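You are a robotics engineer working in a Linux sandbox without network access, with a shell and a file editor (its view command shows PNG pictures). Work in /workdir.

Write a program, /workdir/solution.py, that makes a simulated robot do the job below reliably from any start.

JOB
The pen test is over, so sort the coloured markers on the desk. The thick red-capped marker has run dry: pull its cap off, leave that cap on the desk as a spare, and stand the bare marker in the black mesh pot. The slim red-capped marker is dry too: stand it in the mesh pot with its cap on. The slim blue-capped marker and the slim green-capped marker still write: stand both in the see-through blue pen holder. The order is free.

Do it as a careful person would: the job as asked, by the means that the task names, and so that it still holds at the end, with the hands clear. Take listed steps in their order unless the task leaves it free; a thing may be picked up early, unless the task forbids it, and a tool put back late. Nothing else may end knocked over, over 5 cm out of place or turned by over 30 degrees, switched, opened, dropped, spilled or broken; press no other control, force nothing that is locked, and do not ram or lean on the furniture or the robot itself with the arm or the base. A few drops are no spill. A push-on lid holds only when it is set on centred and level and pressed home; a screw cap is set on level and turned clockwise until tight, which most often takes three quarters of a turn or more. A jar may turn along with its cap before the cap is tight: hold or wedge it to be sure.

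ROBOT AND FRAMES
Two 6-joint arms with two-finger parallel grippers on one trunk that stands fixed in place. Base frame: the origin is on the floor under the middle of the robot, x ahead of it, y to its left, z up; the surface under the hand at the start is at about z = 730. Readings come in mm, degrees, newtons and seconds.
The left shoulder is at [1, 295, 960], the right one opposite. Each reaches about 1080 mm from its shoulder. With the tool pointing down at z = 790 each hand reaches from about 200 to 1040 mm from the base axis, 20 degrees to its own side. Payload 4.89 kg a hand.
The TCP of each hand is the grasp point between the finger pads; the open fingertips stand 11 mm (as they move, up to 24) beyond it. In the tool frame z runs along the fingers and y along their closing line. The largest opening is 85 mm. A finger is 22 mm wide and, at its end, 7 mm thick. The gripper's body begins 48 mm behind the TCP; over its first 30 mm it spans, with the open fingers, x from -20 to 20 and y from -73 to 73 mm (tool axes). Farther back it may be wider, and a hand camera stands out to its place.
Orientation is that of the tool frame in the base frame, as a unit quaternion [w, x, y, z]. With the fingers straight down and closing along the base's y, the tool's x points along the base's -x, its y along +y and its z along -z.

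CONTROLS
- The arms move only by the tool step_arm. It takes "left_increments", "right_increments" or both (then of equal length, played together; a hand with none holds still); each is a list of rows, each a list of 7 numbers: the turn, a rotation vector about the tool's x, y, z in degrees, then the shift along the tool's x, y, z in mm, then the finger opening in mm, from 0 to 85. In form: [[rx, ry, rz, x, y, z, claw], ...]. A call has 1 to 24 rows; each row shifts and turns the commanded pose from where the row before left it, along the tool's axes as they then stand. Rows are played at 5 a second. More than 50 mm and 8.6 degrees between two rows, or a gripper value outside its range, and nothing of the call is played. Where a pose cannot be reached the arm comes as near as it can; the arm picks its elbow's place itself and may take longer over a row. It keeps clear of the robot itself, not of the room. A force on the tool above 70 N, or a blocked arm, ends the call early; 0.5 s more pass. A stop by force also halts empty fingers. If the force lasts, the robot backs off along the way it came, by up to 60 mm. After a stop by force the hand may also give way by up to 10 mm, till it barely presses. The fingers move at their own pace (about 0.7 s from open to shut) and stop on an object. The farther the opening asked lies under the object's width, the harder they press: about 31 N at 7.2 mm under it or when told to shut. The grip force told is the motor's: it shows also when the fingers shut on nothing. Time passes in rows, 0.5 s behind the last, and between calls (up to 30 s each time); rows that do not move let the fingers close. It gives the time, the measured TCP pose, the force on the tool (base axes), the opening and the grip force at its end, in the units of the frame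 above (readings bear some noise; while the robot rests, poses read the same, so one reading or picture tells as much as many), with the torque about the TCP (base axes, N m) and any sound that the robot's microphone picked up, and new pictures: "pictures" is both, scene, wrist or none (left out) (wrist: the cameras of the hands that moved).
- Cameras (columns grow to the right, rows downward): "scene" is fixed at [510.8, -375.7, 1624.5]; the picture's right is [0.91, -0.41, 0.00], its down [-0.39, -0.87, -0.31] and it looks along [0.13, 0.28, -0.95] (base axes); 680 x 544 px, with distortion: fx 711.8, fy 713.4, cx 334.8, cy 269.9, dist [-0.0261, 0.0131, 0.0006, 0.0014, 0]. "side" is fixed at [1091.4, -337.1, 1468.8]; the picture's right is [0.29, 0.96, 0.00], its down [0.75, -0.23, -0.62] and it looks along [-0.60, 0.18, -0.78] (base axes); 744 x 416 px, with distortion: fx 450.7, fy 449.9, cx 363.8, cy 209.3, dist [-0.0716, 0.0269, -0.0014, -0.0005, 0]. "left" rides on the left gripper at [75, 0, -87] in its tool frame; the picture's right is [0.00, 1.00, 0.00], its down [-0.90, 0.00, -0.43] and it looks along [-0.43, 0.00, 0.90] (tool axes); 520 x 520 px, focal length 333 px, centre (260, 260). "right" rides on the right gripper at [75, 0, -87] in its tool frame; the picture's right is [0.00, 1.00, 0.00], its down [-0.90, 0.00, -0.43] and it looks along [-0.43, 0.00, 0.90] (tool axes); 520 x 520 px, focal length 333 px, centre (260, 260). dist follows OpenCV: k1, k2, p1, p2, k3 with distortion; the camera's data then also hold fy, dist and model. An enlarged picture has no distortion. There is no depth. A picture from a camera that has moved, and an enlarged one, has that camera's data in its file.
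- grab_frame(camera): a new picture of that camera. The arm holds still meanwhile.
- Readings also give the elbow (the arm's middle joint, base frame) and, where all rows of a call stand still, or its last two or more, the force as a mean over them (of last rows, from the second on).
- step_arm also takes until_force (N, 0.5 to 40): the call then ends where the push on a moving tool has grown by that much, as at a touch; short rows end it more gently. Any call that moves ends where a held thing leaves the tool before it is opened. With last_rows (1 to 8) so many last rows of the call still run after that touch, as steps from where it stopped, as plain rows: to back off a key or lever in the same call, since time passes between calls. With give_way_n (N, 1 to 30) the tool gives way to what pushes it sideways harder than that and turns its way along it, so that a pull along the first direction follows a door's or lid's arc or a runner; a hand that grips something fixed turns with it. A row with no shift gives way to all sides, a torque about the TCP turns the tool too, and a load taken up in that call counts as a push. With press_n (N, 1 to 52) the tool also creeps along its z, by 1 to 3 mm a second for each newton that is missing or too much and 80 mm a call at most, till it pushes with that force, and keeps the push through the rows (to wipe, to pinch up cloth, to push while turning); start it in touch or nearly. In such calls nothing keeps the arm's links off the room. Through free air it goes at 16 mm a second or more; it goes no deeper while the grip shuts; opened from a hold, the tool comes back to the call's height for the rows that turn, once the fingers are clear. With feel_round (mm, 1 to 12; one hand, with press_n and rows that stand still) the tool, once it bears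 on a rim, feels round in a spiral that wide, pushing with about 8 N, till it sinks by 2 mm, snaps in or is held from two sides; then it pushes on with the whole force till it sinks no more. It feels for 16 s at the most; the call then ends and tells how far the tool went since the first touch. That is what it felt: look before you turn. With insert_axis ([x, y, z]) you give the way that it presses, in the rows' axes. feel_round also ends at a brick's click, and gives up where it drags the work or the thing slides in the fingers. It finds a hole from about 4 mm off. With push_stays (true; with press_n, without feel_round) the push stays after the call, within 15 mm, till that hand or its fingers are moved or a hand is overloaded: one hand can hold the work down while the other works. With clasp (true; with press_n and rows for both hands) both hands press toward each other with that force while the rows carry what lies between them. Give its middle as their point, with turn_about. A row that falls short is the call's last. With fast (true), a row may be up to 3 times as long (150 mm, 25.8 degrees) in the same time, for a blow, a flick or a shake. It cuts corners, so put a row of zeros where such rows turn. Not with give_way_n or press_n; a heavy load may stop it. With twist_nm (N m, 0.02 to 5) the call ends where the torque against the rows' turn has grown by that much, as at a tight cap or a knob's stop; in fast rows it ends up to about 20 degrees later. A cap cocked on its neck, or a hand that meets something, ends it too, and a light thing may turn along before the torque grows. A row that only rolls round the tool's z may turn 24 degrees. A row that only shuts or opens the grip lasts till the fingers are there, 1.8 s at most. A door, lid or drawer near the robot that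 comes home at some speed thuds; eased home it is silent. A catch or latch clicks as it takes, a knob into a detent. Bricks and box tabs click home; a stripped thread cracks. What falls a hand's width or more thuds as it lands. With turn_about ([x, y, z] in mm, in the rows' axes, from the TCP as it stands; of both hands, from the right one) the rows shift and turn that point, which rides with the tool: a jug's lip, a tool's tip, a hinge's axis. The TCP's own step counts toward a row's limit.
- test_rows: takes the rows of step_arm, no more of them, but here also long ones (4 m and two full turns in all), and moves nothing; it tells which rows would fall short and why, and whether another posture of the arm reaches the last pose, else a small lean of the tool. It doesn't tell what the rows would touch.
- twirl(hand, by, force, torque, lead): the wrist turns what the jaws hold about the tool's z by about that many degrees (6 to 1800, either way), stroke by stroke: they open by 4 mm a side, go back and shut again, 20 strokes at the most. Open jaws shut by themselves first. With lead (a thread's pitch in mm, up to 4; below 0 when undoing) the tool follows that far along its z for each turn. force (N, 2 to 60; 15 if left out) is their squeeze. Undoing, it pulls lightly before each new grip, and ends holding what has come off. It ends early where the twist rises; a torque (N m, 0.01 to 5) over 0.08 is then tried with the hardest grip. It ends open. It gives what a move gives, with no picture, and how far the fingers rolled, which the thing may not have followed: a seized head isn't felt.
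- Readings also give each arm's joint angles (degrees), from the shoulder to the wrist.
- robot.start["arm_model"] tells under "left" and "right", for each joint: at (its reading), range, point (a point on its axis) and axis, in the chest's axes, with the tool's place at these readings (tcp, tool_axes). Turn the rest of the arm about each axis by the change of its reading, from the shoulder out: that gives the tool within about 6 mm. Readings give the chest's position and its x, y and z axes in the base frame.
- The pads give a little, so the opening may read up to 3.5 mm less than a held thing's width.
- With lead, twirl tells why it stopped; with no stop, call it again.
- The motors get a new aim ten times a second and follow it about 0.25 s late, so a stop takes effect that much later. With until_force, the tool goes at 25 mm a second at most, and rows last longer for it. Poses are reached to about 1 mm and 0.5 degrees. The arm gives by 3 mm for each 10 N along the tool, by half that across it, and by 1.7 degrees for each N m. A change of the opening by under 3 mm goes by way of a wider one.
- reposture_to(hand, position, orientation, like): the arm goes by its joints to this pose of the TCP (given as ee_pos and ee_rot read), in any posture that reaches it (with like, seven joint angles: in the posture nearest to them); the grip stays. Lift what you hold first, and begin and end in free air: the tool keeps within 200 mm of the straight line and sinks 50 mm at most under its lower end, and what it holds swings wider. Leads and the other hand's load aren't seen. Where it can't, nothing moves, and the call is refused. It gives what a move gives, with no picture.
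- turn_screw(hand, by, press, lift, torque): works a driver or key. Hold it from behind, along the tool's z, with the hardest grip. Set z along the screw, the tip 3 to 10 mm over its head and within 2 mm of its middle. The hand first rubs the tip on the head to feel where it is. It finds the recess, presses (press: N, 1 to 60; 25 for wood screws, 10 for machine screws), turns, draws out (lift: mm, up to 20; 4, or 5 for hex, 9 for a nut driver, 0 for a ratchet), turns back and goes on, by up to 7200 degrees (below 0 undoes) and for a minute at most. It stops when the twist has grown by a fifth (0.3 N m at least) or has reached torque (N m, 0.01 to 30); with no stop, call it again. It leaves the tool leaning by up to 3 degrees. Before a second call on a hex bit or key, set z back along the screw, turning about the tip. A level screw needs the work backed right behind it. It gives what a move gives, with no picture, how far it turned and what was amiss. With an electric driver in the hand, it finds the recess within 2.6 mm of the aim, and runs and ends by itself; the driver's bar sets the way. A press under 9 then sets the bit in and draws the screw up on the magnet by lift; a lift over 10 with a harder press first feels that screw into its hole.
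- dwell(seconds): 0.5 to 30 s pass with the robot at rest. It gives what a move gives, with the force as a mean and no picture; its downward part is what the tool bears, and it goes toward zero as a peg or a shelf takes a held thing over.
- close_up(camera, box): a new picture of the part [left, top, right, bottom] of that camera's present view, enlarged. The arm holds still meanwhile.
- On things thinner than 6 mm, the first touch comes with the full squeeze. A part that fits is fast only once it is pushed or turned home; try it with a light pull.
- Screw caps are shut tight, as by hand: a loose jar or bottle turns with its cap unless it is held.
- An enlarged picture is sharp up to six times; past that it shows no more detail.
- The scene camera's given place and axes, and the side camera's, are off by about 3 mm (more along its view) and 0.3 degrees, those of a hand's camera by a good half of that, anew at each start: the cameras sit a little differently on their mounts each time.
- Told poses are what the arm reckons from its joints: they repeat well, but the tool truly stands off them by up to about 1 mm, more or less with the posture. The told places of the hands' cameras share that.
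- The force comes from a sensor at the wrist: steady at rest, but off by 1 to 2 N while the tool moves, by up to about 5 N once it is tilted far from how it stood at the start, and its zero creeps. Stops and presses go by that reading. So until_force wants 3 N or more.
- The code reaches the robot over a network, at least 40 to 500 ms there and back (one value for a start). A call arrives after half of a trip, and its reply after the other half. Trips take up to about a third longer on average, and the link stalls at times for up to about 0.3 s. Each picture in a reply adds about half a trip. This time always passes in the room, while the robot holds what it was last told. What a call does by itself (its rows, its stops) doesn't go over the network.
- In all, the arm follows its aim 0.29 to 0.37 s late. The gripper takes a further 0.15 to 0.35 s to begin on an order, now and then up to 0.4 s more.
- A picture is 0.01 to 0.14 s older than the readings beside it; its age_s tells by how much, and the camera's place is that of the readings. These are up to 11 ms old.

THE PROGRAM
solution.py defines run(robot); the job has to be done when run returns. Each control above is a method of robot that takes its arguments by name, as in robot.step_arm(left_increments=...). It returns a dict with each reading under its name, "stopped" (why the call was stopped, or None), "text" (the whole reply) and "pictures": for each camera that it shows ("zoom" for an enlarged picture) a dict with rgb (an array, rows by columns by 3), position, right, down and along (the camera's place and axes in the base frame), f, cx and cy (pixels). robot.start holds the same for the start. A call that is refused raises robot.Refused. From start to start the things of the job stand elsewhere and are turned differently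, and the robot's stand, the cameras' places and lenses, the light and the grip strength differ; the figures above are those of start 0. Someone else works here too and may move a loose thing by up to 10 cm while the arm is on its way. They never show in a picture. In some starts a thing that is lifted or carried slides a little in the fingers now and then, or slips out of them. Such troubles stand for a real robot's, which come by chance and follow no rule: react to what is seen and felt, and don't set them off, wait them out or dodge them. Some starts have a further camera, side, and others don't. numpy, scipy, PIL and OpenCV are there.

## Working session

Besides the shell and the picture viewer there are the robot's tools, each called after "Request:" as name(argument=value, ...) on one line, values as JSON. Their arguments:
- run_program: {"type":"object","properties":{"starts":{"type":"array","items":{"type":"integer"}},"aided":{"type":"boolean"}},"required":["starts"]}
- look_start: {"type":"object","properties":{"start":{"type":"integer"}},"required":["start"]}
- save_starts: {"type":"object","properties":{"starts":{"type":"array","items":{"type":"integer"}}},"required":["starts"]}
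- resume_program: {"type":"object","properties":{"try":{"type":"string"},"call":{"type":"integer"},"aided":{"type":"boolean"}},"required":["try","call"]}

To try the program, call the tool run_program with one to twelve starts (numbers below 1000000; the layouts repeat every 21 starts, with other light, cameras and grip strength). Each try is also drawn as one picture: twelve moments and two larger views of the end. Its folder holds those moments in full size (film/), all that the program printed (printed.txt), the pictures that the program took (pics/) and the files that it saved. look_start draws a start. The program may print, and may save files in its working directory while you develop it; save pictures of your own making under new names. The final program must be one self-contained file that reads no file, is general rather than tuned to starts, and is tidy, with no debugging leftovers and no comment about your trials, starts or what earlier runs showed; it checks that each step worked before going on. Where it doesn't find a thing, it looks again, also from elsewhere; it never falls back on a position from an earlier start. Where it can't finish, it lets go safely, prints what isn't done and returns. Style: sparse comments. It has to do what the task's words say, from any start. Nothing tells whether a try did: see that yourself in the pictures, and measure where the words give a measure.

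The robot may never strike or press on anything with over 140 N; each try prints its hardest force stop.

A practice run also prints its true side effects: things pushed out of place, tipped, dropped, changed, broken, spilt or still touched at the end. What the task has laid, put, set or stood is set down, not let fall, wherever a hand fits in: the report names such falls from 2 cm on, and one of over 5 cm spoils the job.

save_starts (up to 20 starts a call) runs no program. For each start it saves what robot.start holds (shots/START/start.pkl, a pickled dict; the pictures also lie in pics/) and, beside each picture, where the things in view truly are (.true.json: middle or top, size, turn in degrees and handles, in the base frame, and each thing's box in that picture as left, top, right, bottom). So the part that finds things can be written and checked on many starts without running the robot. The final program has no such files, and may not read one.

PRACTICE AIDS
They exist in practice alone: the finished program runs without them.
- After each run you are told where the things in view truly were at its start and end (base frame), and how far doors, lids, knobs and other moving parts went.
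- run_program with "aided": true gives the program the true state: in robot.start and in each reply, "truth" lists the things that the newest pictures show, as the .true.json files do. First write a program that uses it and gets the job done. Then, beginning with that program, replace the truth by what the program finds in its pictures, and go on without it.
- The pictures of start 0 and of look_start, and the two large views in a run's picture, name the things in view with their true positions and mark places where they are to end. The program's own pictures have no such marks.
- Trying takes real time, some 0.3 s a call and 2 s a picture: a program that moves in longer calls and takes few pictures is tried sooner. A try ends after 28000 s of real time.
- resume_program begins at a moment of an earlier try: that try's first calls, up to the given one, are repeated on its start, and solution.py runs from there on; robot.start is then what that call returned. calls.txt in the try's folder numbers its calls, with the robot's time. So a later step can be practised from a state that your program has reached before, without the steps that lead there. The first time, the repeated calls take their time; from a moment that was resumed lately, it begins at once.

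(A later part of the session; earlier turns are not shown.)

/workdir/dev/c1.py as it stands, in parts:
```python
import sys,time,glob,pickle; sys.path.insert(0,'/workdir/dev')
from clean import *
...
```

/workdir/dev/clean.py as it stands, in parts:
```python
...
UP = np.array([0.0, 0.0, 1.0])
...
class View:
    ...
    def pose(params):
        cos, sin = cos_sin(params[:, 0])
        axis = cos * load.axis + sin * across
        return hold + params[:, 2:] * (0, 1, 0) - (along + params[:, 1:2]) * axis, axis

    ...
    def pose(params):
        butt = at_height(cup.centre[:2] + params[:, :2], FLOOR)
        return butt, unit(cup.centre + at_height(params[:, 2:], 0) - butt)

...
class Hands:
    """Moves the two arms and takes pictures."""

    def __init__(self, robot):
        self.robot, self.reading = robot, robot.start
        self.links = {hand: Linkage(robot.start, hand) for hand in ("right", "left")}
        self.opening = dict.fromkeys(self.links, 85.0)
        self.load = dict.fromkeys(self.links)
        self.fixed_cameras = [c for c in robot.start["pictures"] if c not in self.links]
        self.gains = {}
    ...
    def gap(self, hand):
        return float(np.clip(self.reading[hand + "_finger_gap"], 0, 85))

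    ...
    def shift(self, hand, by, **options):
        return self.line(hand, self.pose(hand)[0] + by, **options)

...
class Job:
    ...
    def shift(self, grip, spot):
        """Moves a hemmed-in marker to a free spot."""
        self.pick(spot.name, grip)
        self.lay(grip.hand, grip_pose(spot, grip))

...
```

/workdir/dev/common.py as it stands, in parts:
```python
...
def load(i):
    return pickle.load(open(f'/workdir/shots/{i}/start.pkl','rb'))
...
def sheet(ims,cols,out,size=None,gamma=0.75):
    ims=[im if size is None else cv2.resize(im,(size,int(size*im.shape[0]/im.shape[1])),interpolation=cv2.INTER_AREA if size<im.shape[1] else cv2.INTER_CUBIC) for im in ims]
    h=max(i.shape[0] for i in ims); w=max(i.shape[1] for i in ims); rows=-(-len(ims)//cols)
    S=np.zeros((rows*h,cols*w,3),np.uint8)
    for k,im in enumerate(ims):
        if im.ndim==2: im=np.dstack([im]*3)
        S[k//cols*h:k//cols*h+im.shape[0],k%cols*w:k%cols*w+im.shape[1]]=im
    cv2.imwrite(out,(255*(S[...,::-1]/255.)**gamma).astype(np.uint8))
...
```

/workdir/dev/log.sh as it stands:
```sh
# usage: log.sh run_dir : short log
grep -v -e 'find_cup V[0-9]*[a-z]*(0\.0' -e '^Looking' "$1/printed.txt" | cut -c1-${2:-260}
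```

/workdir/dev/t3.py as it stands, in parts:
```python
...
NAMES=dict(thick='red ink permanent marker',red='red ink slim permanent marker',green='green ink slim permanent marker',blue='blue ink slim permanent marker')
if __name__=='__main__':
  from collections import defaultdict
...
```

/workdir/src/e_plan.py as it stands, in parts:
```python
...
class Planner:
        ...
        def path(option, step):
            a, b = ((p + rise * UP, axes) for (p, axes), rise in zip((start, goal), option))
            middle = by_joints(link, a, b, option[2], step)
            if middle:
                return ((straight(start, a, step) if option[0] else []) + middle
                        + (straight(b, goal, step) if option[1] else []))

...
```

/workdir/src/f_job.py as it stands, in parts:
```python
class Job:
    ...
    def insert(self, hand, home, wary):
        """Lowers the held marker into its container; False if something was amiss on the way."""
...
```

```bash
cd /workdir && grep -v -e 'find_cup V[0-9]*[a-z]*(0\.0' -e '^Looking' -e fit_lying runs/006_start4/printed.txt | cut -c1-260 | head -110
```

```text
[ 14.2 c3] survey cup([ 768.6 -122.9] t0.0 e2.8) cup([ 900.6 -187.6] t37.3 e3.1) thick(b[658.5 -20.1 738.5] a-0.8/0.0 e2.7) red(b[ 678.8 -200.8  736.5] a0.0/0.0 e3.6) green(b[ 595.  -219.1  736.5] a0.2/0.0 e2.6) blue(b[ 664.7 -380.5  736.5] a-0.1/0.0 e2.7) wal
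[ 14.2 c4] choose (-0.95 shift (G(left s70 sl120 sd1 r0 o33) thick(b[544.5 -49.5 738.5] a59.2/0.0 e0.0)))
[ 23.1 c4] find_cup V7pot(0.87 cup([ 761.  -116.2] t0.0 e3.9))
[ 23.1 c4] find_cup V7holder(0.69 cup([ 898.  -185.6] t37.1 e9.5))
[ 39.0 c4] grasp gap 16.4 dz -0.0
[ 55.9 c4] choose (0.00 uncap (G(right s40 sl118 sd1 r0 o33) G(left s111 sl60 sd1 r0 o33)))
[ 74.4 c4] grasp gap 16.4 dz -0.3
[ 92.9 c5] grasp gap 18.0 dz -0.2
[ 97.8 c5] play None heard=pop
[117.5 c7] choose (-0.69 stand (bare G(left s83 sl52 sd1 r0 o33)))
[137.8 c7] grasp gap 16.4 dz -0.3
[142.5 c8] find_cup V19pot(0.94 cup([ 764.6 -118. ] t0.0 e2.1))
[142.5 c8] find_held V19(0.87 bare(b[66.3 -0.  73.4] a180.0/-37.6 e0.0)) was bare(b[66.  -0.  73.8] a180.0/-38.0 e0.0)
[148.6 c8] find_held V23(0.88 bare(b[66.5 -0.  75.4] a180.0/-38.6 e0.0)) was bare(b[66.3 -0.  73.4] a180.0/-37.6 e0.0)
[148.6 c8] rim_in_place V23 pot 0.88
[152.6 c8] rim_in_place V25 pot 0.80
[156.6 c8] insert True
[163.2 c9] find_cup V26pot(0.93 cup([ 763.6 -116.3] t0.0 e2.2))
[163.2 c9] find_standing (V26 V27 V28)(0.88 bare(b[ 783.8 -103.6  734. ] a-145.2/78.8 e0.0))
[168.6 c13] choose (-10.05 shift (G(left s80 sl120 sd1 r0 o29) red(b[ 482.  -140.   736.5] a0.0/0.0 e0.0)))
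[177.1 c14] find_cup V29pot(0.77 cup([ 761.7 -117.7] t0.0 e3.1))
[177.1 c14] find_cup V29holder(0.54 cup([ 899.6 -184.9] t37.1 e6.7))
[177.1 c14] TROUBLE no room to grip the slim red marker | None | None [748.7, -199.6, 887.3] [509.7, -329.6, 1050.6] 29.4 85.2 ['run', 'work', 'shift', 'pick', 'grasp']
[193.6 c17] find_standing (V30 V31 V32 V33 V34 V35)(0.79 bare(b[ 777.5 -109.3  734. ] a-127.5/82.4 e0.0))
[193.6 c17] survey cup([ 768.3 -122.8] t0.0 e2.8) cup([ 900.6 -187.3] t37.9 e3.1) red(b[ 679.5 -200.3  736.5] a-0.7/0.0 e3.6) green(b[ 594.4 -219.4  736.5] a0.5/0.0 e2.6) blue(b[ 664.4 -380.2  736.5] a-0.4/0.0 e2.7) cap(b[616.1  74.2 738.5] a58.1/0.0 e2.6) wal
[193.6 c23] choose (-8.18 shift (G(left s80 sl135 sd-1 r0 o29) red(b[ 550.7 -113.3  736.5] a29.3/0.0 e0.0)))
[212.0 c23] find_cup V36pot(0.85 cup([ 766.3 -116.2] t0.0 e2.0))
[212.0 c23] find_cup V36holder(0.85 cup([ 902.1 -183.7] t37.0 e2.8))
[228.0 c23] grasp gap 12.4 dz -0.5
[246.9 c26] choose (-2.31 stand (red G(left s112 sl68 sd1 r0 o29)))
[252.0 c26] find_cup V39pot(0.33 cup([ 764.8 -119.5] t0.0 e2.6))
[267.8 c26] grasp gap 14.3 dz -0.3
[272.6 c26] TROUBLE the slim red marker left the fingers | stopped in row 9 (left hand): the held thing left the tool; the commanded pose is now the measured one | None [682.9, -100.4, 866.5] [511.0, -329.0, 1048.6] 0.0 85.2 ['stand', 'see_home', 'look_at', 't
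[287.3 c30] find_standing (V42 V43 V44 V45 V46 V47)(0.76 bare(b[ 775.7 -111.9  734. ] a-134.9/84.4 e0.0))
[287.3 c30] survey cup([ 768.2 -122.9] t0.0 e2.8) cup([ 900.3 -187.6] t37.3 e3.1) red(b[564.8 -94.2 736.5] a13.0/0.0 e2.7) green(b[ 594.2 -218.8  736.5] a-0.3/0.0 e2.6) blue(b[ 664.2 -380.5  736.5] a-0.1/0.0 e2.7) cap(b[615.6  74.4 738.5] a57.5/0.0 e2.6) wall 
[287.3 c36] choose (-2.89 shift (G(left s70 sl60 sd1 r0 o29) red(b[483.7 -35.3 736.5] a13.0/0.0 e0.0)))
[318.5 c37] grasp gap 12.7 dz -0.3
[334.0 c42] choose (-1.94 stand (red G(right s112 sl60 sd1 r0 o29)))
[357.9 c43] grasp gap 15.2 dz -0.3
[362.4 c43] TROUBLE the slim red marker left the fingers | stopped in row 7 (right hand): the held thing left the tool; the commanded pose is now the measured one | None [510.1, 239.1, 1050.6] [641.7, -44.2, 851.3] 85.2 0.0 ['stand', 'see_home', 'look_at', 'tr
[383.3 c46] find_standing (V54 V55 V56 V57 V58 V59)(0.76 bare(b[ 777.9 -111.9  734. ] a-140.7/83.7 e0.0))
[383.3 c47] survey cup([ 767.9 -122.8] t0.0 e2.8) cup([ 900.1 -187.3] t37.5 e3.1) red(b[491.6 -44.  736.5] a23.6/0.0 e3.7) green(b[ 594.5 -219.   736.5] a-0.2/0.0 e2.6) blue(b[ 664.2 -380.4  736.5] a-0.1/0.0 e2.7) cap(b[639.  111.6 738.5] a-121.1/-0.0 e2.6) wa
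[383.3 c50] choose (-1.98 stand (red G(right s112 sl60 sd1 r0 o29)))
[411.3 c51] grasp gap 13.9 dz -0.2
[417.3 c51] find_cup V63pot(0.92 cup([ 764.1 -117.8] t0.0 e2.2))
[417.3 c51] find_standing (V63 V64 V65)(0.81 bare(b[ 787.6 -113.   734. ] a-173.8/80.0 e0.0))
[417.3 c52] find_held V63(0.78 red(b[96.8 -0.  80.7] a-180.0/-30.5 e0.0)) was red(b[97.1 -0.  79.6] a-180.0/-30.0 e0.0)
[424.7 c52] find_held V67(0.73 red(b[97.4 -0.  79.6] a-180.0/-29.9 e0.0)) was red(b[96.8 -0.  80.7] a-180.0/-30.5 e0.0)
[424.7 c52] rim_in_place V67 pot 0.71
[428.8 c52] rim_in_place V69 pot 0.84
[433.3 c52] insert True
[440.1 c52] find_cup V70pot(0.94 cup([ 767.9 -117.6] t0.0 e2.1))
[440.1 c53] find_standing (V70 V71 V72)(0.84 bare(b[ 783.8 -102.9  734. ] a-136.6/80.4 e0.0))
[440.1 c53] find_standing (V70 V71 V72)(0.89 red(b[ 761.9 -135.2  734. ] a-160.1/86.4 e0.0))
[445.3 c54] choose (-1.97 shift (G(right s70 sl60 sd1 r0 o29) green(b[ 482.  -319.8  736.5] a-0.2/0.0 e0.0)))
[465.0 c55] grasp gap 12.7 dz -0.2
[480.5 c55] choose (-1.02 stand (green G(right s116 sl45 sd1 r0 o29)))
[498.6 c55] grasp gap 15.2 dz -0.3
[500.5 c55] TROUBLE the slim green marker left the fingers | None | None [511.0, 239.3, 1048.5] [616.1, -321.8, 785.0] 85.2 0.0 ['stand', 'pick', 'shift', 'line', 'play']
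[518.9 c59] find_standing (V79 V80 V81 V82 V83 V84)(0.90 red(b[ 743.8 -123.   734. ] a-57.8/79.5 e0.0))
[518.9 c59] find_standing (V79 V80 V81 V82 V83 V84)(0.74 bare(b[ 783.  -108.7  734. ] a-142.3/80.8 e0.0))
[518.9 c59] survey cup([ 768. -123.] t0.0 e2.8) cup([ 900.2 -187.6] t37.3 e3.1) green(b[ 483.7 -321.6  736.5] a-0.1/0.0 e2.9) blue(b[ 664.3 -380.5  736.5] a-0.2/0.0 e2.7) cap(b[615.9  74.3 738.5] a57.7/0.0 e2.6) wall -579 stood {'bare', 'red'} lastV 84
[518.9 c59] choose (-1.02 stand (green G(right s116 sl45 sd1 r0 o29)))
[542.8 c60] grasp gap 15.2 dz -0.3
[548.6 c60] find_cup V88holder(0.99 cup([ 900.5 -183.8] t37.5 e2.2))
[548.6 c60] find_held V88(0.75 green(b[ 80.8   0.  107.8] a180.0/-45.1 e0.0)) was green(b[ 80.6   0.  107.3] a180.0/-45.0 e0.0)
[554.7 c60] find_held V92(0.67 green(b[ 78.6   0.  109.9] a180.0/-46.5 e0.0)) was green(b[ 80.8   0.  107.8] a180.0/-45.1 e0.0)
[558.0 c61] find_held V94(0.73 green(b[ 81.    0.  107.3] a180.0/-44.8 e0.0)) was green(b[ 78.6   0.  109.9] a180.0/-46.5 e0.0)
[561.2 c61] find_held V96(0.68 green(b[ 78.7   0.  109.8] a180.0/-46.4 e0.0)) was green(b[ 81.    0.  107.3] a180.0/-44.8 e0.0)
[564.4 c61] find_held V98(0.73 green(b[ 80.8   0.  106.7] a180.0/-44.7 e0.0)) was green(b[ 78.7   0.  109.8] a180.0/-46.4 e0.0)
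[564.4 c61] insert False
[568.1 c62] find_cup V100holder(0.97 cup([ 900.9 -183.9] t37.5 e2.2))
[568.1 c62] find_held V100(0.78 green(b[ 80.8   0.  109. ] a180.0/-45.5 e0.0)) was green(b[ 80.8   0.  106.7] a180.0/-44.7 e0.0)
[574.3 c62] find_held V104(0.67 green(b[ 78.9   0.  110.7] a180.0/-46.7 e0.0)) was green(b[ 80.8   0.  109. ] a180.0/-45.5 e0.0)
[582.2 c62] insert True
[589.0 c62] find_cup V106holder(1.00 cup([ 902.2 -185.9] t37.7 e2.2))
[589.0 c63] find_standing (V106 V107 V108)(0.98 green(b[ 928.2 -185.9  734. ] a0.0/90.0 e0.0))
[594.3 c63] choose (-2.11 stand (blue G(right s116 sl68 sd1 r0 o29)))
[613.2 c63] grasp gap 15.2 dz -0.3
[617.6 c63] find_cup V112holder(1.00 cup([ 900.9 -188.8] t38.0 e2.2))
[617.6 c63] find_standing (V112 V113 V114)(0.97 green(b[ 926.6 -188.8  734. ] a-49.8/89.5 e0.0))
[617.6 c64] find_held V112(0.76 blue(b[107.5   0.   66. ] a-180.0/-22.2 e0.0)) was blue(b[108.1   0.   65.8] a-180.0/-22.0 e0.0)
[624.5 c64] find_held V116(0.62 blue(b[108.    0.   65.9] a-180.0/-22.1 e0.0)) was blue(b[107.5   0.   66. ] a-180.0/-22.2 e0.0)
[624.5 c64] rim_in_place V116 holder inf
[628.5 c64] rim_in_place V118 holder 0.39
[632.8 c64] insert True
[639.6 c64] find_cup V119holder(1.00 cup([ 902.5 -185.9] t38.0 e2.2))
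[639.6 c64] find_standing (V119 V120 V121)(0.98 green(b[ 927.7 -187.6  734. ] a161.8/89.9 e0.0))
[639.6 c64] find_standing (V119 V120 V121)(0.94 blue(b[ 904.8 -165.9  734. ] a180.0/90.0 e0.0))
[644.8 c64] choose (-inf None ())
[657.8 c68] find_standing (V122 V123 V124 V125 V126 V127)(0.90 red(b[ 750.8 -128.1  734. ] a-70.6/83.6 e0.0))
[657.8 c68] find_standing (V122 V123 V124 V125 V126 V127)(0.95 green(b[ 926.6 -189.2  734. ] a-8.7/89.7 e0.0))
[657.8 c68] find_standing (V122 V123 V124 V125 V126 V127)(0.98 blue(b[ 905.1 -162.7  734. ] a0.0/90.0 e0.0))
[657.8 c68] find_standing (V122 V123 V124 V125 V126 V127)(0.74 bare(b[ 777.6 -112.1  734. ] a-142.2/84.2 e0.0))
[657.8 c68] survey cup([ 768.3 -123.1] t0.0 e2.8) cup([ 900.1 -187.7] t37.6 e3.1) cap(b[615.7  74.4 738.5] a57.7/0.0 e2.6) wall -579 stood {'blue', 'bare', 'green', 'red'} lastV 127
[657.8 c68] choose (-inf None ())
[657.8 c68] END
```

```bash
cd /workdir && sed -n 1,12p runs/006_start4/calls.txt | cut -c1-300; python3 - <<'EOF'
import pickle,glob
for f in sorted(glob.glob('/workdir/runs/006_start[14]/t*.pkl')):
    d=pickle.load(open(f,'rb')); r=d['reading']; print(f,r.get('text','')[:900].replace('\n',' | ')); print()
EOF
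tail -n +88 <(sh dev/log.sh runs/006_start1) | head -12
```

```text
1 1.5 s step_arm
2 3.7 s step_arm
3 4.1 s grab_frame
4 6.9 s step_arm
5 10.3 s step_arm
6 10.6 s grab_frame
7 14.2 s step_arm
8 14.6 s grab_frame
9 15.2 s grab_frame
10 15.7 s grab_frame
11 16.4 s grab_frame
12 23.1 s step_arm
/workdir/runs/006_start1/t01.pkl clock: 195.6 | left_ee_pos: [509.8, 239.7, 1048.7] | left_ee_rot: [-0.001, -0.002, 1.0, 0.0] | left_ft_force: [-0.1, 0.1, 0.0] | left_ft_torque: [0.0, -0.05, 0.0] | left_finger_gap: 85.3 | left_gripper_force: 0.2 | left_joint angles: [5.8, -2.0, 0.0, 105.9, 103.8, 90.0, 6.0] | left_elbow: [44.1, 414.9, 1385.0] | right_ee_pos: [490.7, -239.0, 886.0] | right_ee_rot: [-0.105, -0.444, 0.887, 0.077] | right_ft_force: [0.2, 0.8, 0.1] | right_ft_torque: [-0.14, 0.04, 0.03] | right_finger_gap: 0.0 | right_gripper_force: 35.9 | right_joint angles: [4.2, 12.2, 0.0, 113.8, 111.3, 86.5, -49.4] | right_elbow: [149.0, -406.0, 1375.1] | right joints allow a turn about the tool's z of: [220.0, -120.0] | chest position: [0.1, -0.3, 959.9] | chest axes: [[1.0, -0.0001, -0.0002], [0.0001, 1.0, 0.0003], [0.0002, -0.0003, 1.0]] | stopped in row 13 (right hand): the held thing left the tool; the commanded pose is now the measured one

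/workdir/runs/006_start1/t02.pkl clock: 222.9 | left_ee_pos: [404.7, -178.0, 885.2] | left_ee_rot: [-0.137, 0.86, 0.391, 0.297] | left_ft_force: [-1.4, -1.7, -2.1] | left_ft_torque: [0.34, -0.28, 0.02] | left_finger_gap: 32.8 | left_gripper_force: 0.1 | left_joint angles: [60.6, 43.1, 0.0, 72.5, 100.7, 125.6, -65.7] | left_elbow: [196.0, 164.1, 1270.1] | right_ee_pos: [511.1, -328.9, 1049.1] | right_ee_rot: [0.0, 0.0, 1.0, 0.001] | right_ft_force: [0.0, 0.3, 0.6] | right_ft_torque: [-0.03, 0.03, 0.01] | right_finger_gap: 85.3 | right_gripper_force: 0.2 | right_joint angles: [-5.5, -5.5, 0.0, 109.0, 103.5, 89.9, -5.5] | right_elbow: [20.0, -409.0, 1383.1] | left joints allow a turn about the tool's z of: [110.0, -240.0] | chest position: [-0.1, -0.2, 959.9] | chest axes: [[1.0, -0.0001, 0.0001], [0.0001, 1.0, 0.0001], [-0.0001, -0.0001, 1.0]]

/workdir/runs/006_start1/t03.pkl clock: 386.4 | left_ee_pos: [510.6, 242.5, 1048.1] | left_ee_rot: [0.003, 0.002, 1.0, -0.004] | left_ft_force: [-0.8, 1.0, -0.7] | left_ft_torque: [-0.12, -0.13, 0.0] | left_finger_gap: 85.3 | left_gripper_force: 0.1 | left_joint angles: [5.4, -2.2, 0.0, 106.2, 104.4, 89.7, 5.2] | left_elbow: [42.8, 415.1, 1385.1] | right_ee_pos: [776.2, -295.9, 919.4] | right_ee_rot: [-0.092, -0.068, 0.993, -0.014] | right_ft_force: [-0.5, 0.8, 0.1] | right_ft_torque: [-0.08, -0.05, 0.01] | right_finger_gap: 0.0 | right_gripper_force: 32.0 | right_joint angles: [-0.1, 41.7, 0.0, 63.5, 94.8, 92.3, -7.8] | right_elbow: [343.0, -412.8, 1276.9] | right joints allow a turn about the tool's z of: [180.0, -160.0] | chest position: [-0.1, 1.1, 959.9] | chest axes: [[1.0, 0.0003, 0.0001], [-0.0003, 1.0, -0.0011], [-0.0001, 0.0011, 1.0]] | stopped in row 9 (right hand): the held thing left the tool; the commanded pose is now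 the measured one

/workdir/runs/006_start4/t01.pkl clock: 177.1 | left_ee_pos: [748.7, -199.6, 887.3] | left_ee_rot: [0.26, -0.002, 0.966, 0.0] | left_ft_force: [-0.4, 0.5, -1.1] | left_ft_torque: [-0.15, -0.09, 0.03] | left_finger_gap: 29.4 | left_gripper_force: 0.0 | left_joint angles: [38.3, 59.4, 0.0, 48.7, 132.4, 108.1, 34.5] | left_elbow: [342.0, 188.0, 1177.0] | right_ee_pos: [509.7, -329.6, 1050.6] | right_ee_rot: [-0.002, -0.001, 1.0, 0.0] | right_ft_force: [-1.1, -0.1, -0.6] | right_ft_torque: [0.03, -0.17, -0.01] | right_finger_gap: 85.2 | right_gripper_force: 0.1 | right_joint angles: [-5.6, -5.7, 0.0, 108.9, 103.1, 90.0, -5.7] | right_elbow: [18.8, -409.0, 1382.9] | left joints allow a turn about the tool's z of: [210.0, -140.0] | chest position: [0.1, -0.0, 959.9] | chest axes: [[1.0, -0.0001, 0.0], [0.0001, 1.0, 0.0], [0.0, 0.0, 1.0]]

/workdir/runs/006_start4/t02.pkl clock: 272.6 | left_ee_pos: [682.9, -100.4, 866.5] | left_ee_rot: [-0.092, 0.201, 0.973, -0.063] | left_ft_force: [-0.1, 1.0, -0.1] | left_ft_torque: [-0.07, 0.02, 0.09] | left_finger_gap: 0.0 | left_gripper_force: 16.9 | left_joint angles: [27.4, 54.5, 0.0, 48.7, 94.9, 80.2, 3.3] | left_elbow: [363.9, 253.9, 1207.1] | right_ee_pos: [511.0, -329.0, 1048.6] | right_ee_rot: [0.0, -0.001, 1.0, 0.001] | right_ft_force: [-0.5, -0.1, -0.8] | right_ft_torque: [0.02, -0.09, -0.01] | right_finger_gap: 85.2 | right_gripper_force: 0.0 | right_joint angles: [-5.5, -5.6, 0.0, 109.2, 103.6, 89.9, -5.7] | right_elbow: [20.0, -409.0, 1383.0] | left joints allow a turn about the tool's z of: [170.0, -170.0] | chest position: [0.1, -0.1, 959.9] | chest axes: [[1.0, -0.0001, 0.0], [0.0001, 1.0, 0.0001], [0.0, -0.0001, 1.0]] | stopped in row 9 (left hand): the held thing left the tool; the commanded pose is now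 the measured one

/workdir/runs/006_start4/t03.pkl clock: 362.4 | left_ee_pos: [510.1, 239.1, 1050.6] | left_ee_rot: [-0.001, 0.0, 1.0, 0.001] | left_ft_force: [0.1, 0.4, 0.3] | left_ft_torque: [-0.05, 0.07, 0.03] | left_finger_gap: 85.2 | left_gripper_force: 0.0 | left_joint angles: [5.8, -1.9, 0.0, 105.5, 103.4, 90.1, 5.9] | left_elbow: [45.0, 414.0, 1385.0] | right_ee_pos: [641.7, -44.2, 851.3] | right_ee_rot: [-0.168, -0.403, 0.899, 0.042] | right_ft_force: [-0.8, -0.1, -0.2] | right_ft_torque: [0.02, -0.13, 0.01] | right_finger_gap: 0.0 | right_gripper_force: 15.3 | right_joint angles: [20.5, 45.0, 0.0, 67.1, 92.5, 86.6, -28.4] | right_elbow: [338.8, -308.0, 1259.9] | right joints allow a turn about the tool's z of: [200.0, -140.0] | chest position: [-0.0, -0.3, 959.9] | chest axes: [[1.0, -0.0002, 0.0001], [0.0002, 1.0, 0.0002], [-0.0001, -0.0002, 1.0]] | stopped in row 7 (right hand): the held thing left the tool; the commanded pose is now the measured one

/workdir/runs/006_start4/t04.pkl clock: 500.5 | left_ee_pos: [511.0, 239.3, 1048.5] | left_ee_rot: [0.0, 0.0, 1.0, 0.0] | left_ft_force: [0.2, 0.5, 0.2] | left_ft_torque: [-0.05, 0.05, 0.0] | left_finger_gap: 85.2 | left_gripper_force: 0.0 | left_joint angles: [5.8, -1.8, 0.0, 105.8, 103.9, 90.0, 5.8] | left_elbow: [46.2, 414.1, 1385.0] | right_ee_pos: [616.1, -321.8, 785.0] | right_ee_rot: [-0.383, 0.007, 0.924, 0.003] | right_ft_force: [-1.3, -0.8, -1.5] | right_ft_torque: [0.14, -0.07, -0.08] | right_finger_gap: 0.0 | right_gripper_force: 16.1 | right_joint angles: [-3.0, 49.0, 0.0, 73.7, 77.8, 91.6, -1.6] | right_elbow: [381.0, -430.2, 1238.9] | right joints allow a turn about the tool's z of: [170.0, -170.0] | chest position: [0.1, -0.0, 959.9] | chest axes: [[1.0, 0.0, 0.0], [0.0, 1.0, 0.0], [0.0, 0.0, 1.0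]]

[363.6 c37] find_cup V74holder(0.66 cup([ 799.3 -235.3] t37.5 e2.1))
[363.6 c38] find_standing (V74 V75 V76)(1.00 green(b[ 824.3 -240.3  734. ] a0.0/90.0 e0.0))
[367.0 c38] choose (-2.71 stand (blue G(right s112 sl68 sd1 r0 o29)))
[369.4 c38] fit_lying V77(0.85 blue(b[ 562.2 -430.1  736.5] a-0.5/0.0 e2.1))
[375.2 c38] fit_lying V78(0.85 blue(b[ 561.7 -430.8  736.5] a-0.3/0.0 e1.7))
[382.5 c38] grasp gap 15.3 dz -0.1
[386.4 c38] TROUBLE the slim blue marker left the fingers | stopped in row 9 (right hand): the held thing left the tool; the commanded pose is now the measured one | None [510.6, 242.5, 1048.1] [776.2, -295.9, 919.4] 85.3 0.0 ['stand', 'see_home', 'look_at', '
[402.9 c41] find_standing (V80 V81 V82 V83 V84 V85)(0.71 red(b[492.2 -53.  734. ] a-85.0/62.2 e0.0))
[402.9 c41] find_standing (V80 V81 V82 V83 V84 V85)(0.92 green(b[ 818.7 -240.5  734. ] a180.0/89.8 e0.0))
[402.9 c41] find_standing (V80 V81 V82 V83 V84 V85)(0.51 bare(b[478.1 -55.5 734. ] a-63.3/71.6 e0.0))
[402.9 c41] survey cup([491.6 -85.5] t0.0 e3.4) cup([ 799.7 -235.5] t37.3 e2.4) blue(b[ 654.8 -420.5  736.5] a-5.5/0.0 e2.9) cap(b[521.5  77.6 738.5] a29.9/0.0 e3.0) wall -630 stood {'bare', 'green', 'red'} lastV 85
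[402.9 c42] choose (-3.41 shift (G(right s60 sl120 sd1 r0 o29) blue(b[ 518.1 -408.2  736.5] a24.5/0.0 e0.0)))
```

View /workdir/runs/006_start1/film.png

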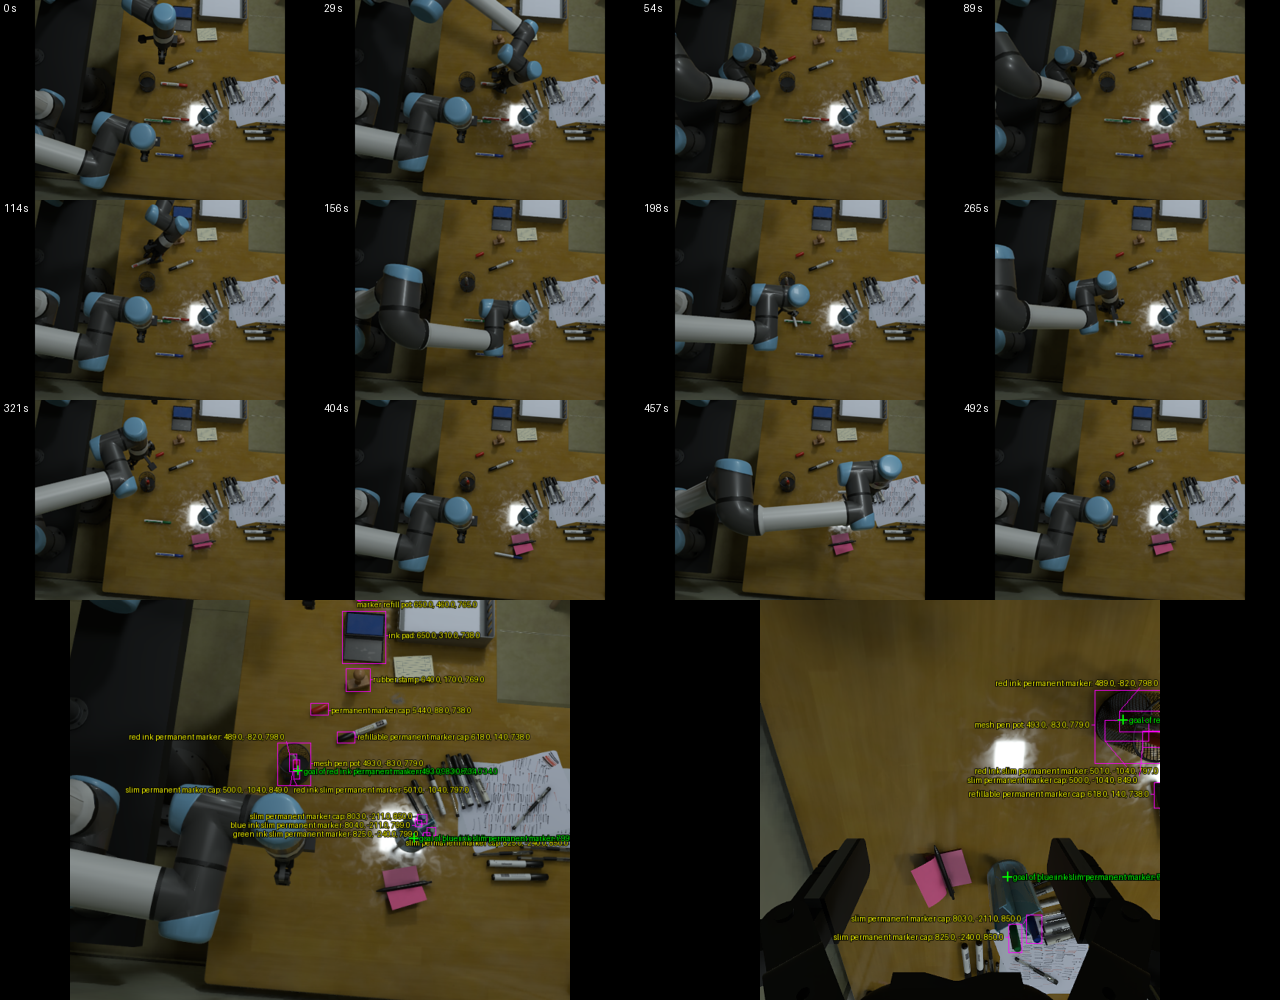

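```bash
cd /workdir && awk '$2>490 && $2<503' runs/006_start4/calls.txt; echo; awk '$2>350 && $2<364' runs/006_start4/calls.txt; echo; awk '$2>230 && $2<241' runs/006_start0/calls.txt
cat > dev/e3.py <<'EOF'

def run(robot):
    h=Hands.__new__(Hands); h.robot=robot; h.reading=robot.start; h.opening={'left':85.,'right':0.}; h.load={'left':None,'right':None}
    def rep(tag):
        r=h.reading; print(tag,r['clock'],r['right_ee_pos'],'gap',r['right_finger_gap'],'grip',r['right_gripper_force'],r['right_ft_force'],r.get('stopped'),r.get('heard'))
    def pic(n):
        p=robot.grab_frame(camera='right')['pictures']['right']; cv2.imwrite('x%02d.png'%n,p['rgb'][...,::-1])
    rep('start'); pic(0)
    h.reading=robot.dwell(seconds=3); rep('dwell')
    try:
        for k in range(6):
            h.shift('right',10*UP,step=3); rep('up'); pic(k+1)
            if h.gap('right')<5: return
        h.shift('right',60*UP,step=10); rep('up')
        a=h.pose('right')[1]
        for d in ((0,0,60),(0,60,0),(60,0,0)):
            v=(np.array(d)@a)
            rows=[[0,0,0,*(s*v),0] for s in (1,-1,1,-1,1,-1)]
            h.reading=robot.step_arm(right_increments=rows,fast=True,pictures='none'); rep('shake')
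        pic(8)
    except Trouble as t: rep(str(t))
EOF
cat dev/clean.py dev/e3.py > solution.py
```

```text
240 490.1 s grab_frame
241 491.6 s step_arm
242 493.7 s step_arm
243 495.8 s step_arm
244 497.0 s step_arm
245 498.6 s step_arm
246 500.5 s step_arm
247 502.3 s step_arm

170 350.9 s step_arm
171 353.0 s step_arm
172 355.1 s step_arm
173 356.3 s step_arm
174 357.9 s step_arm
175 359.8 s step_arm
176 362.4 s step_arm

142 231.4 s step_arm
143 233.3 s step_arm
144 234.2 s step_arm
145 235.4 s step_arm
146 236.9 s step_arm
147 239.7 s step_arm
148 239.8 s grab_frame
149 239.9 s grab_frame
150 240.0 s grab_frame
```

Request:
resume_program(try="runs/006_start4", call=245)

```text
start 4: the program ran to its end; ended at 508 s after 5 calls; force stops 0; side effects: none; picture: runs/007_start4/film.png
truly, at the start (base frame, mm): red ink slim permanent marker middle [746.0, -200.0, 737.0], turned -90.0 degrees; reject pot top [767.0, -118.0, 734.0], turned -162.0 degrees; green ink slim permanent marker middle [656.0, -217.0, 737.0], turned -90.0 degrees; pen holder top [899.0, -185.0, 734.0], turned -180.0 degrees; blue ink slim permanent marker middle [726.0, -380.0, 737.0], turned -90.0 degrees; red ink permanent marker middle [725.0, -22.0, 738.0], turned -91.0 degrees; desk top top [770.0, 71.0, 730.0], turned -180.0 degrees; refillable permanent marker cap middle [718.0, 64.0, 738.0], turned 117.0 degrees; rubber stamp middle [740.0, 220.0, 769.0], turned -160.0 degrees; black ink refillable permanent marker middle [764.0, 87.0, 738.0], turned 117.0 degrees; permanent marker cap middle [777.0, -23.0, 738.0], turned -91.0 degrees; slim permanent marker cap middle [707.0, -218.0, 737.0], turned -90.0 degrees; mesh pen pot middle [767.0, -118.0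, 779.0], turned -162.0 degrees; slim permanent marker cap middle [777.0, -381.0, 737.0], turned -90.0 degrees
truly, at the end (base frame, mm): red ink slim permanent marker middle [755.0, -138.0, 797.0], turned -117.0 degrees; green ink slim permanent marker middle [547.0, -325.0, 737.0], turned -90.0 degrees; pen holder top [899.0, -185.0, 734.0], turned -180.0 degrees; blue ink slim permanent marker middle [726.0, -380.0, 737.0], turned -90.0 degrees; red ink permanent marker middle [768.0, -118.0, 798.0], turned -41.0 degrees; desk top top [770.0, 71.0, 730.0], turned -180.0 degrees; slim permanent marker cap middle [598.0, -326.0, 736.0], turned -90.0 degrees; slim permanent marker cap middle [777.0, -381.0, 737.0], turned -90.0 degrees; slim permanent marker cap middle [755.0, -138.0, 849.0], turned -117.0 degrees; mesh pen pot middle [767.0, -118.0, 779.0], turned -162.0 degrees; sticky note pad middle [882.0, -302.0, 733.0], turned -166.0 degrees; curled top note middle [887.0, -321.0, 759.0], its own corners [[930.0, -316.0, 790.0], [846.0, -337.0, 790.0], [849.0, -345.0, 736.0], [932.0, -325.0, 736.0]], 37% lying open; click pen middle [880.0, -312.0, 740.0], turned 104.0 degrees; pen holder middle [899.0, -185.0, 784.0], turned -180.0 degrees; click pen button middle [945.0, -297.0, 740.0], slid to -0.0 (shut 0.0, open 8.0); fineliner middle [921.0, -128.0, 735.0], turned 29.0 degrees
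truly, parts that move: click pen button slides from 0 (shut) to 8 (open) mm: -0 at the start, -0 to -0 on the way, -0 at the end
start 498.6 [616.3, -321.9, 755.1] gap 15.2 grip 21.5 [-1.4, -0.3, -1.4] None None
dwell 503.1 [616.3, -321.9, 755.1] gap 15.2 grip 21.0 [-1.3, -0.5, -1.4] None None
up 504.9 [616.4, -321.9, 765.3] gap 15.2 grip 20.7 [-1.2, 0.1, -2.2] None None
stopped in row 4 (right hand): the held thing left the tool; the commanded pose is now the measured one 507.7 [616.5, -322.4, 775.6] gap 0.0 grip 16.0 [-1.4, 0.0, -1.9] stopped in row 4 (right hand): the held thing left the tool; the commanded pose is now the measured one None
```

Request:
resume_program(try="runs/006_start0", call=145)

```text
start 0: the program ran to its end; ended at 256 s after 19 calls; force stops 0; side effects: spare slim green/cap is still touched; picture: runs/008_start0/film.png
truly, at the start (base frame, mm): red ink slim permanent marker middle [696.0, -200.0, 737.0], turned -90.0 degrees; reject pot top [683.0, -102.0, 734.0], turned -69.0 degrees; green ink slim permanent marker middle [606.0, -217.0, 737.0], turned -90.0 degrees; pen holder top [849.0, -185.0, 734.0], turned -180.0 degrees; blue ink slim permanent marker middle [676.0, -380.0, 737.0], turned -90.0 degrees; red ink permanent marker middle [675.0, -22.0, 738.0], turned -91.0 degrees; desk top top [720.0, 71.0, 730.0], turned -180.0 degrees; refillable permanent marker cap middle [668.0, 64.0, 738.0], turned 117.0 degrees; mesh pen pot middle [683.0, -102.0, 779.0], turned -69.0 degrees; black ink refillable permanent marker middle [714.0, 87.0, 738.0], turned 117.0 degrees; permanent marker cap middle [727.0, -23.0, 738.0], turned -91.0 degrees; rubber stamp middle [690.0, 220.0, 769.0], turned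 -160.0 degrees; slim permanent marker cap middle [657.0, -218.0, 737.0], turned -90.0 degrees; slim permanent marker cap middle [727.0, -381.0, 737.0], turned -90.0 degrees; slim permanent marker cap middle [747.0, -201.0, 736.0], turned -90.0 degrees; fineliner cap middle [844.0, -82.0, 736.0], turned 29.0 degrees
truly, at the end (base frame, mm): red ink slim permanent marker middle [665.0, -88.0, 797.0], turned -144.0 degrees; reject pot top [683.0, -102.0, 734.0], turned -69.0 degrees; green ink slim permanent marker middle [604.0, -217.0, 856.0], turned -90.0 degrees; pen holder top [849.0, -185.0, 734.0], turned -180.0 degrees; blue ink slim permanent marker middle [676.0, -380.0, 737.0], turned -90.0 degrees; red ink permanent marker middle [687.0, -113.0, 798.0], turned -117.0 degrees; desk top top [720.0, 71.0, 730.0], turned -180.0 degrees; slim permanent marker cap middle [655.0, -217.0, 857.0], turned -90.0 degrees; slim permanent marker cap middle [665.0, -89.0, 849.0], turned -144.0 degrees; mesh pen pot middle [683.0, -102.0, 779.0], turned -69.0 degrees; pen holder middle [849.0, -185.0, 784.0], turned -180.0 degrees; slim permanent marker cap middle [727.0, -381.0, 737.0], turned -90.0 degrees; curled top note middle [837.0, -321.0, 759.0], its own corners [[880.0, -316.0, 790.0], [796.0, -337.0, 790.0], [799.0, -345.0, 736.0], [882.0, -325.0, 736.0]], 37% lying open; sticky note pad middle [832.0, -302.0, 733.0], turned -166.0 degrees; click pen middle [830.0, -312.0, 740.0], turned 104.0 degrees; fineliner cap middle [844.0, -82.0, 736.0], turned 29.0 degrees
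truly, parts that move: click pen button slides from 0 (shut) to 8 (open) mm: -0 at the start, -0 to -0 on the way, -0 at the end
start 235.4 [674.9, -217.6, 756.4] gap 15.2 grip 30.4 [-0.1, 0.5, 0.6] None None
dwell 239.1 [674.9, -217.6, 756.4] gap 15.2 grip 31.0 [0.3, 0.7, 1.1] None None
up 240.6 [674.4, -217.7, 766.6] gap 15.2 grip 30.9 [0.6, 0.5, 0.0] None None
up 242.2 [674.6, -217.5, 776.8] gap 15.2 grip 30.9 [0.1, -0.3, -0.4] None None
up 243.8 [674.5, -217.8, 786.6] gap 15.2 grip 30.9 [-0.4, 0.1, 0.5] None None
up 245.3 [674.6, -217.5, 796.9] gap 15.2 grip 30.8 [0.2, -0.1, 0.5] None None
up 246.9 [674.6, -217.6, 806.3] gap 15.2 grip 31.0 [0.1, 0.3, -0.2] None None
up 248.5 [674.5, -217.6, 816.5] gap 15.2 grip 31.4 [0.5, -0.8, 0.1] None None
up 250.7 [674.2, -218.7, 875.8] gap 15.2 grip 30.7 [0.2, 0.3, -0.6] None None
shake 252.6 [674.4, -218.2, 876.8] gap 15.2 grip 30.9 [0.1, 0.1, 0.2] None None
shake 254.5 [674.2, -218.0, 875.9] gap 15.2 grip 30.7 [-0.4, 0.8, 0.3] None None
shake 256.4 [673.8, -218.1, 875.6] gap 15.2 grip 30.9 [0.1, 0.5, 0.9] None None
```

```bash
cd /workdir && cat > dev/show.py <<'EOF'
import sys,pickle,cv2,numpy as np,glob
sys.path.insert(0,'/workdir/dev')
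from common import sheet
def rdir(run):
    a=run.split('_'); return glob.glob(f'/workdir/runs/{int(a[0]):03d}_start{a[1] if len(a)>1 else "*"}')[0]
def vload(run,n):
    d=pickle.load(open(rdir(run)+'/v%03d.pkl'%n,'rb')); d['pic']['rgb']=cv2.imdecode(d['pic']['rgb'],1); return d
if __name__=='__main__':
    # show.py 6_1:3,4 6_5:7 [cols=3] [size=520]
    o=dict(cols=3,size=520); ims=[]
    for a in sys.argv[1:]:
        if '=' in a: k,v=a.split('='); o[k]=int(v); continue
        run,ns=a.split(':')
        for n in map(int,ns.split(',')):
            d=vload(run,n); im=d['pic']['rgb'].copy(); cv2.putText(im,f'{run}:{n}',(5,20),0,0.7,(255,255,0),2); ims.append(im)
    sheet(ims,o['cols'],'/workdir/dev/out.png',o['size'],0.65)
EOF
python3 dev/show.py 6_1:67,92,49 6_5:48,68 6_4:118
```

```text
(no output)
```

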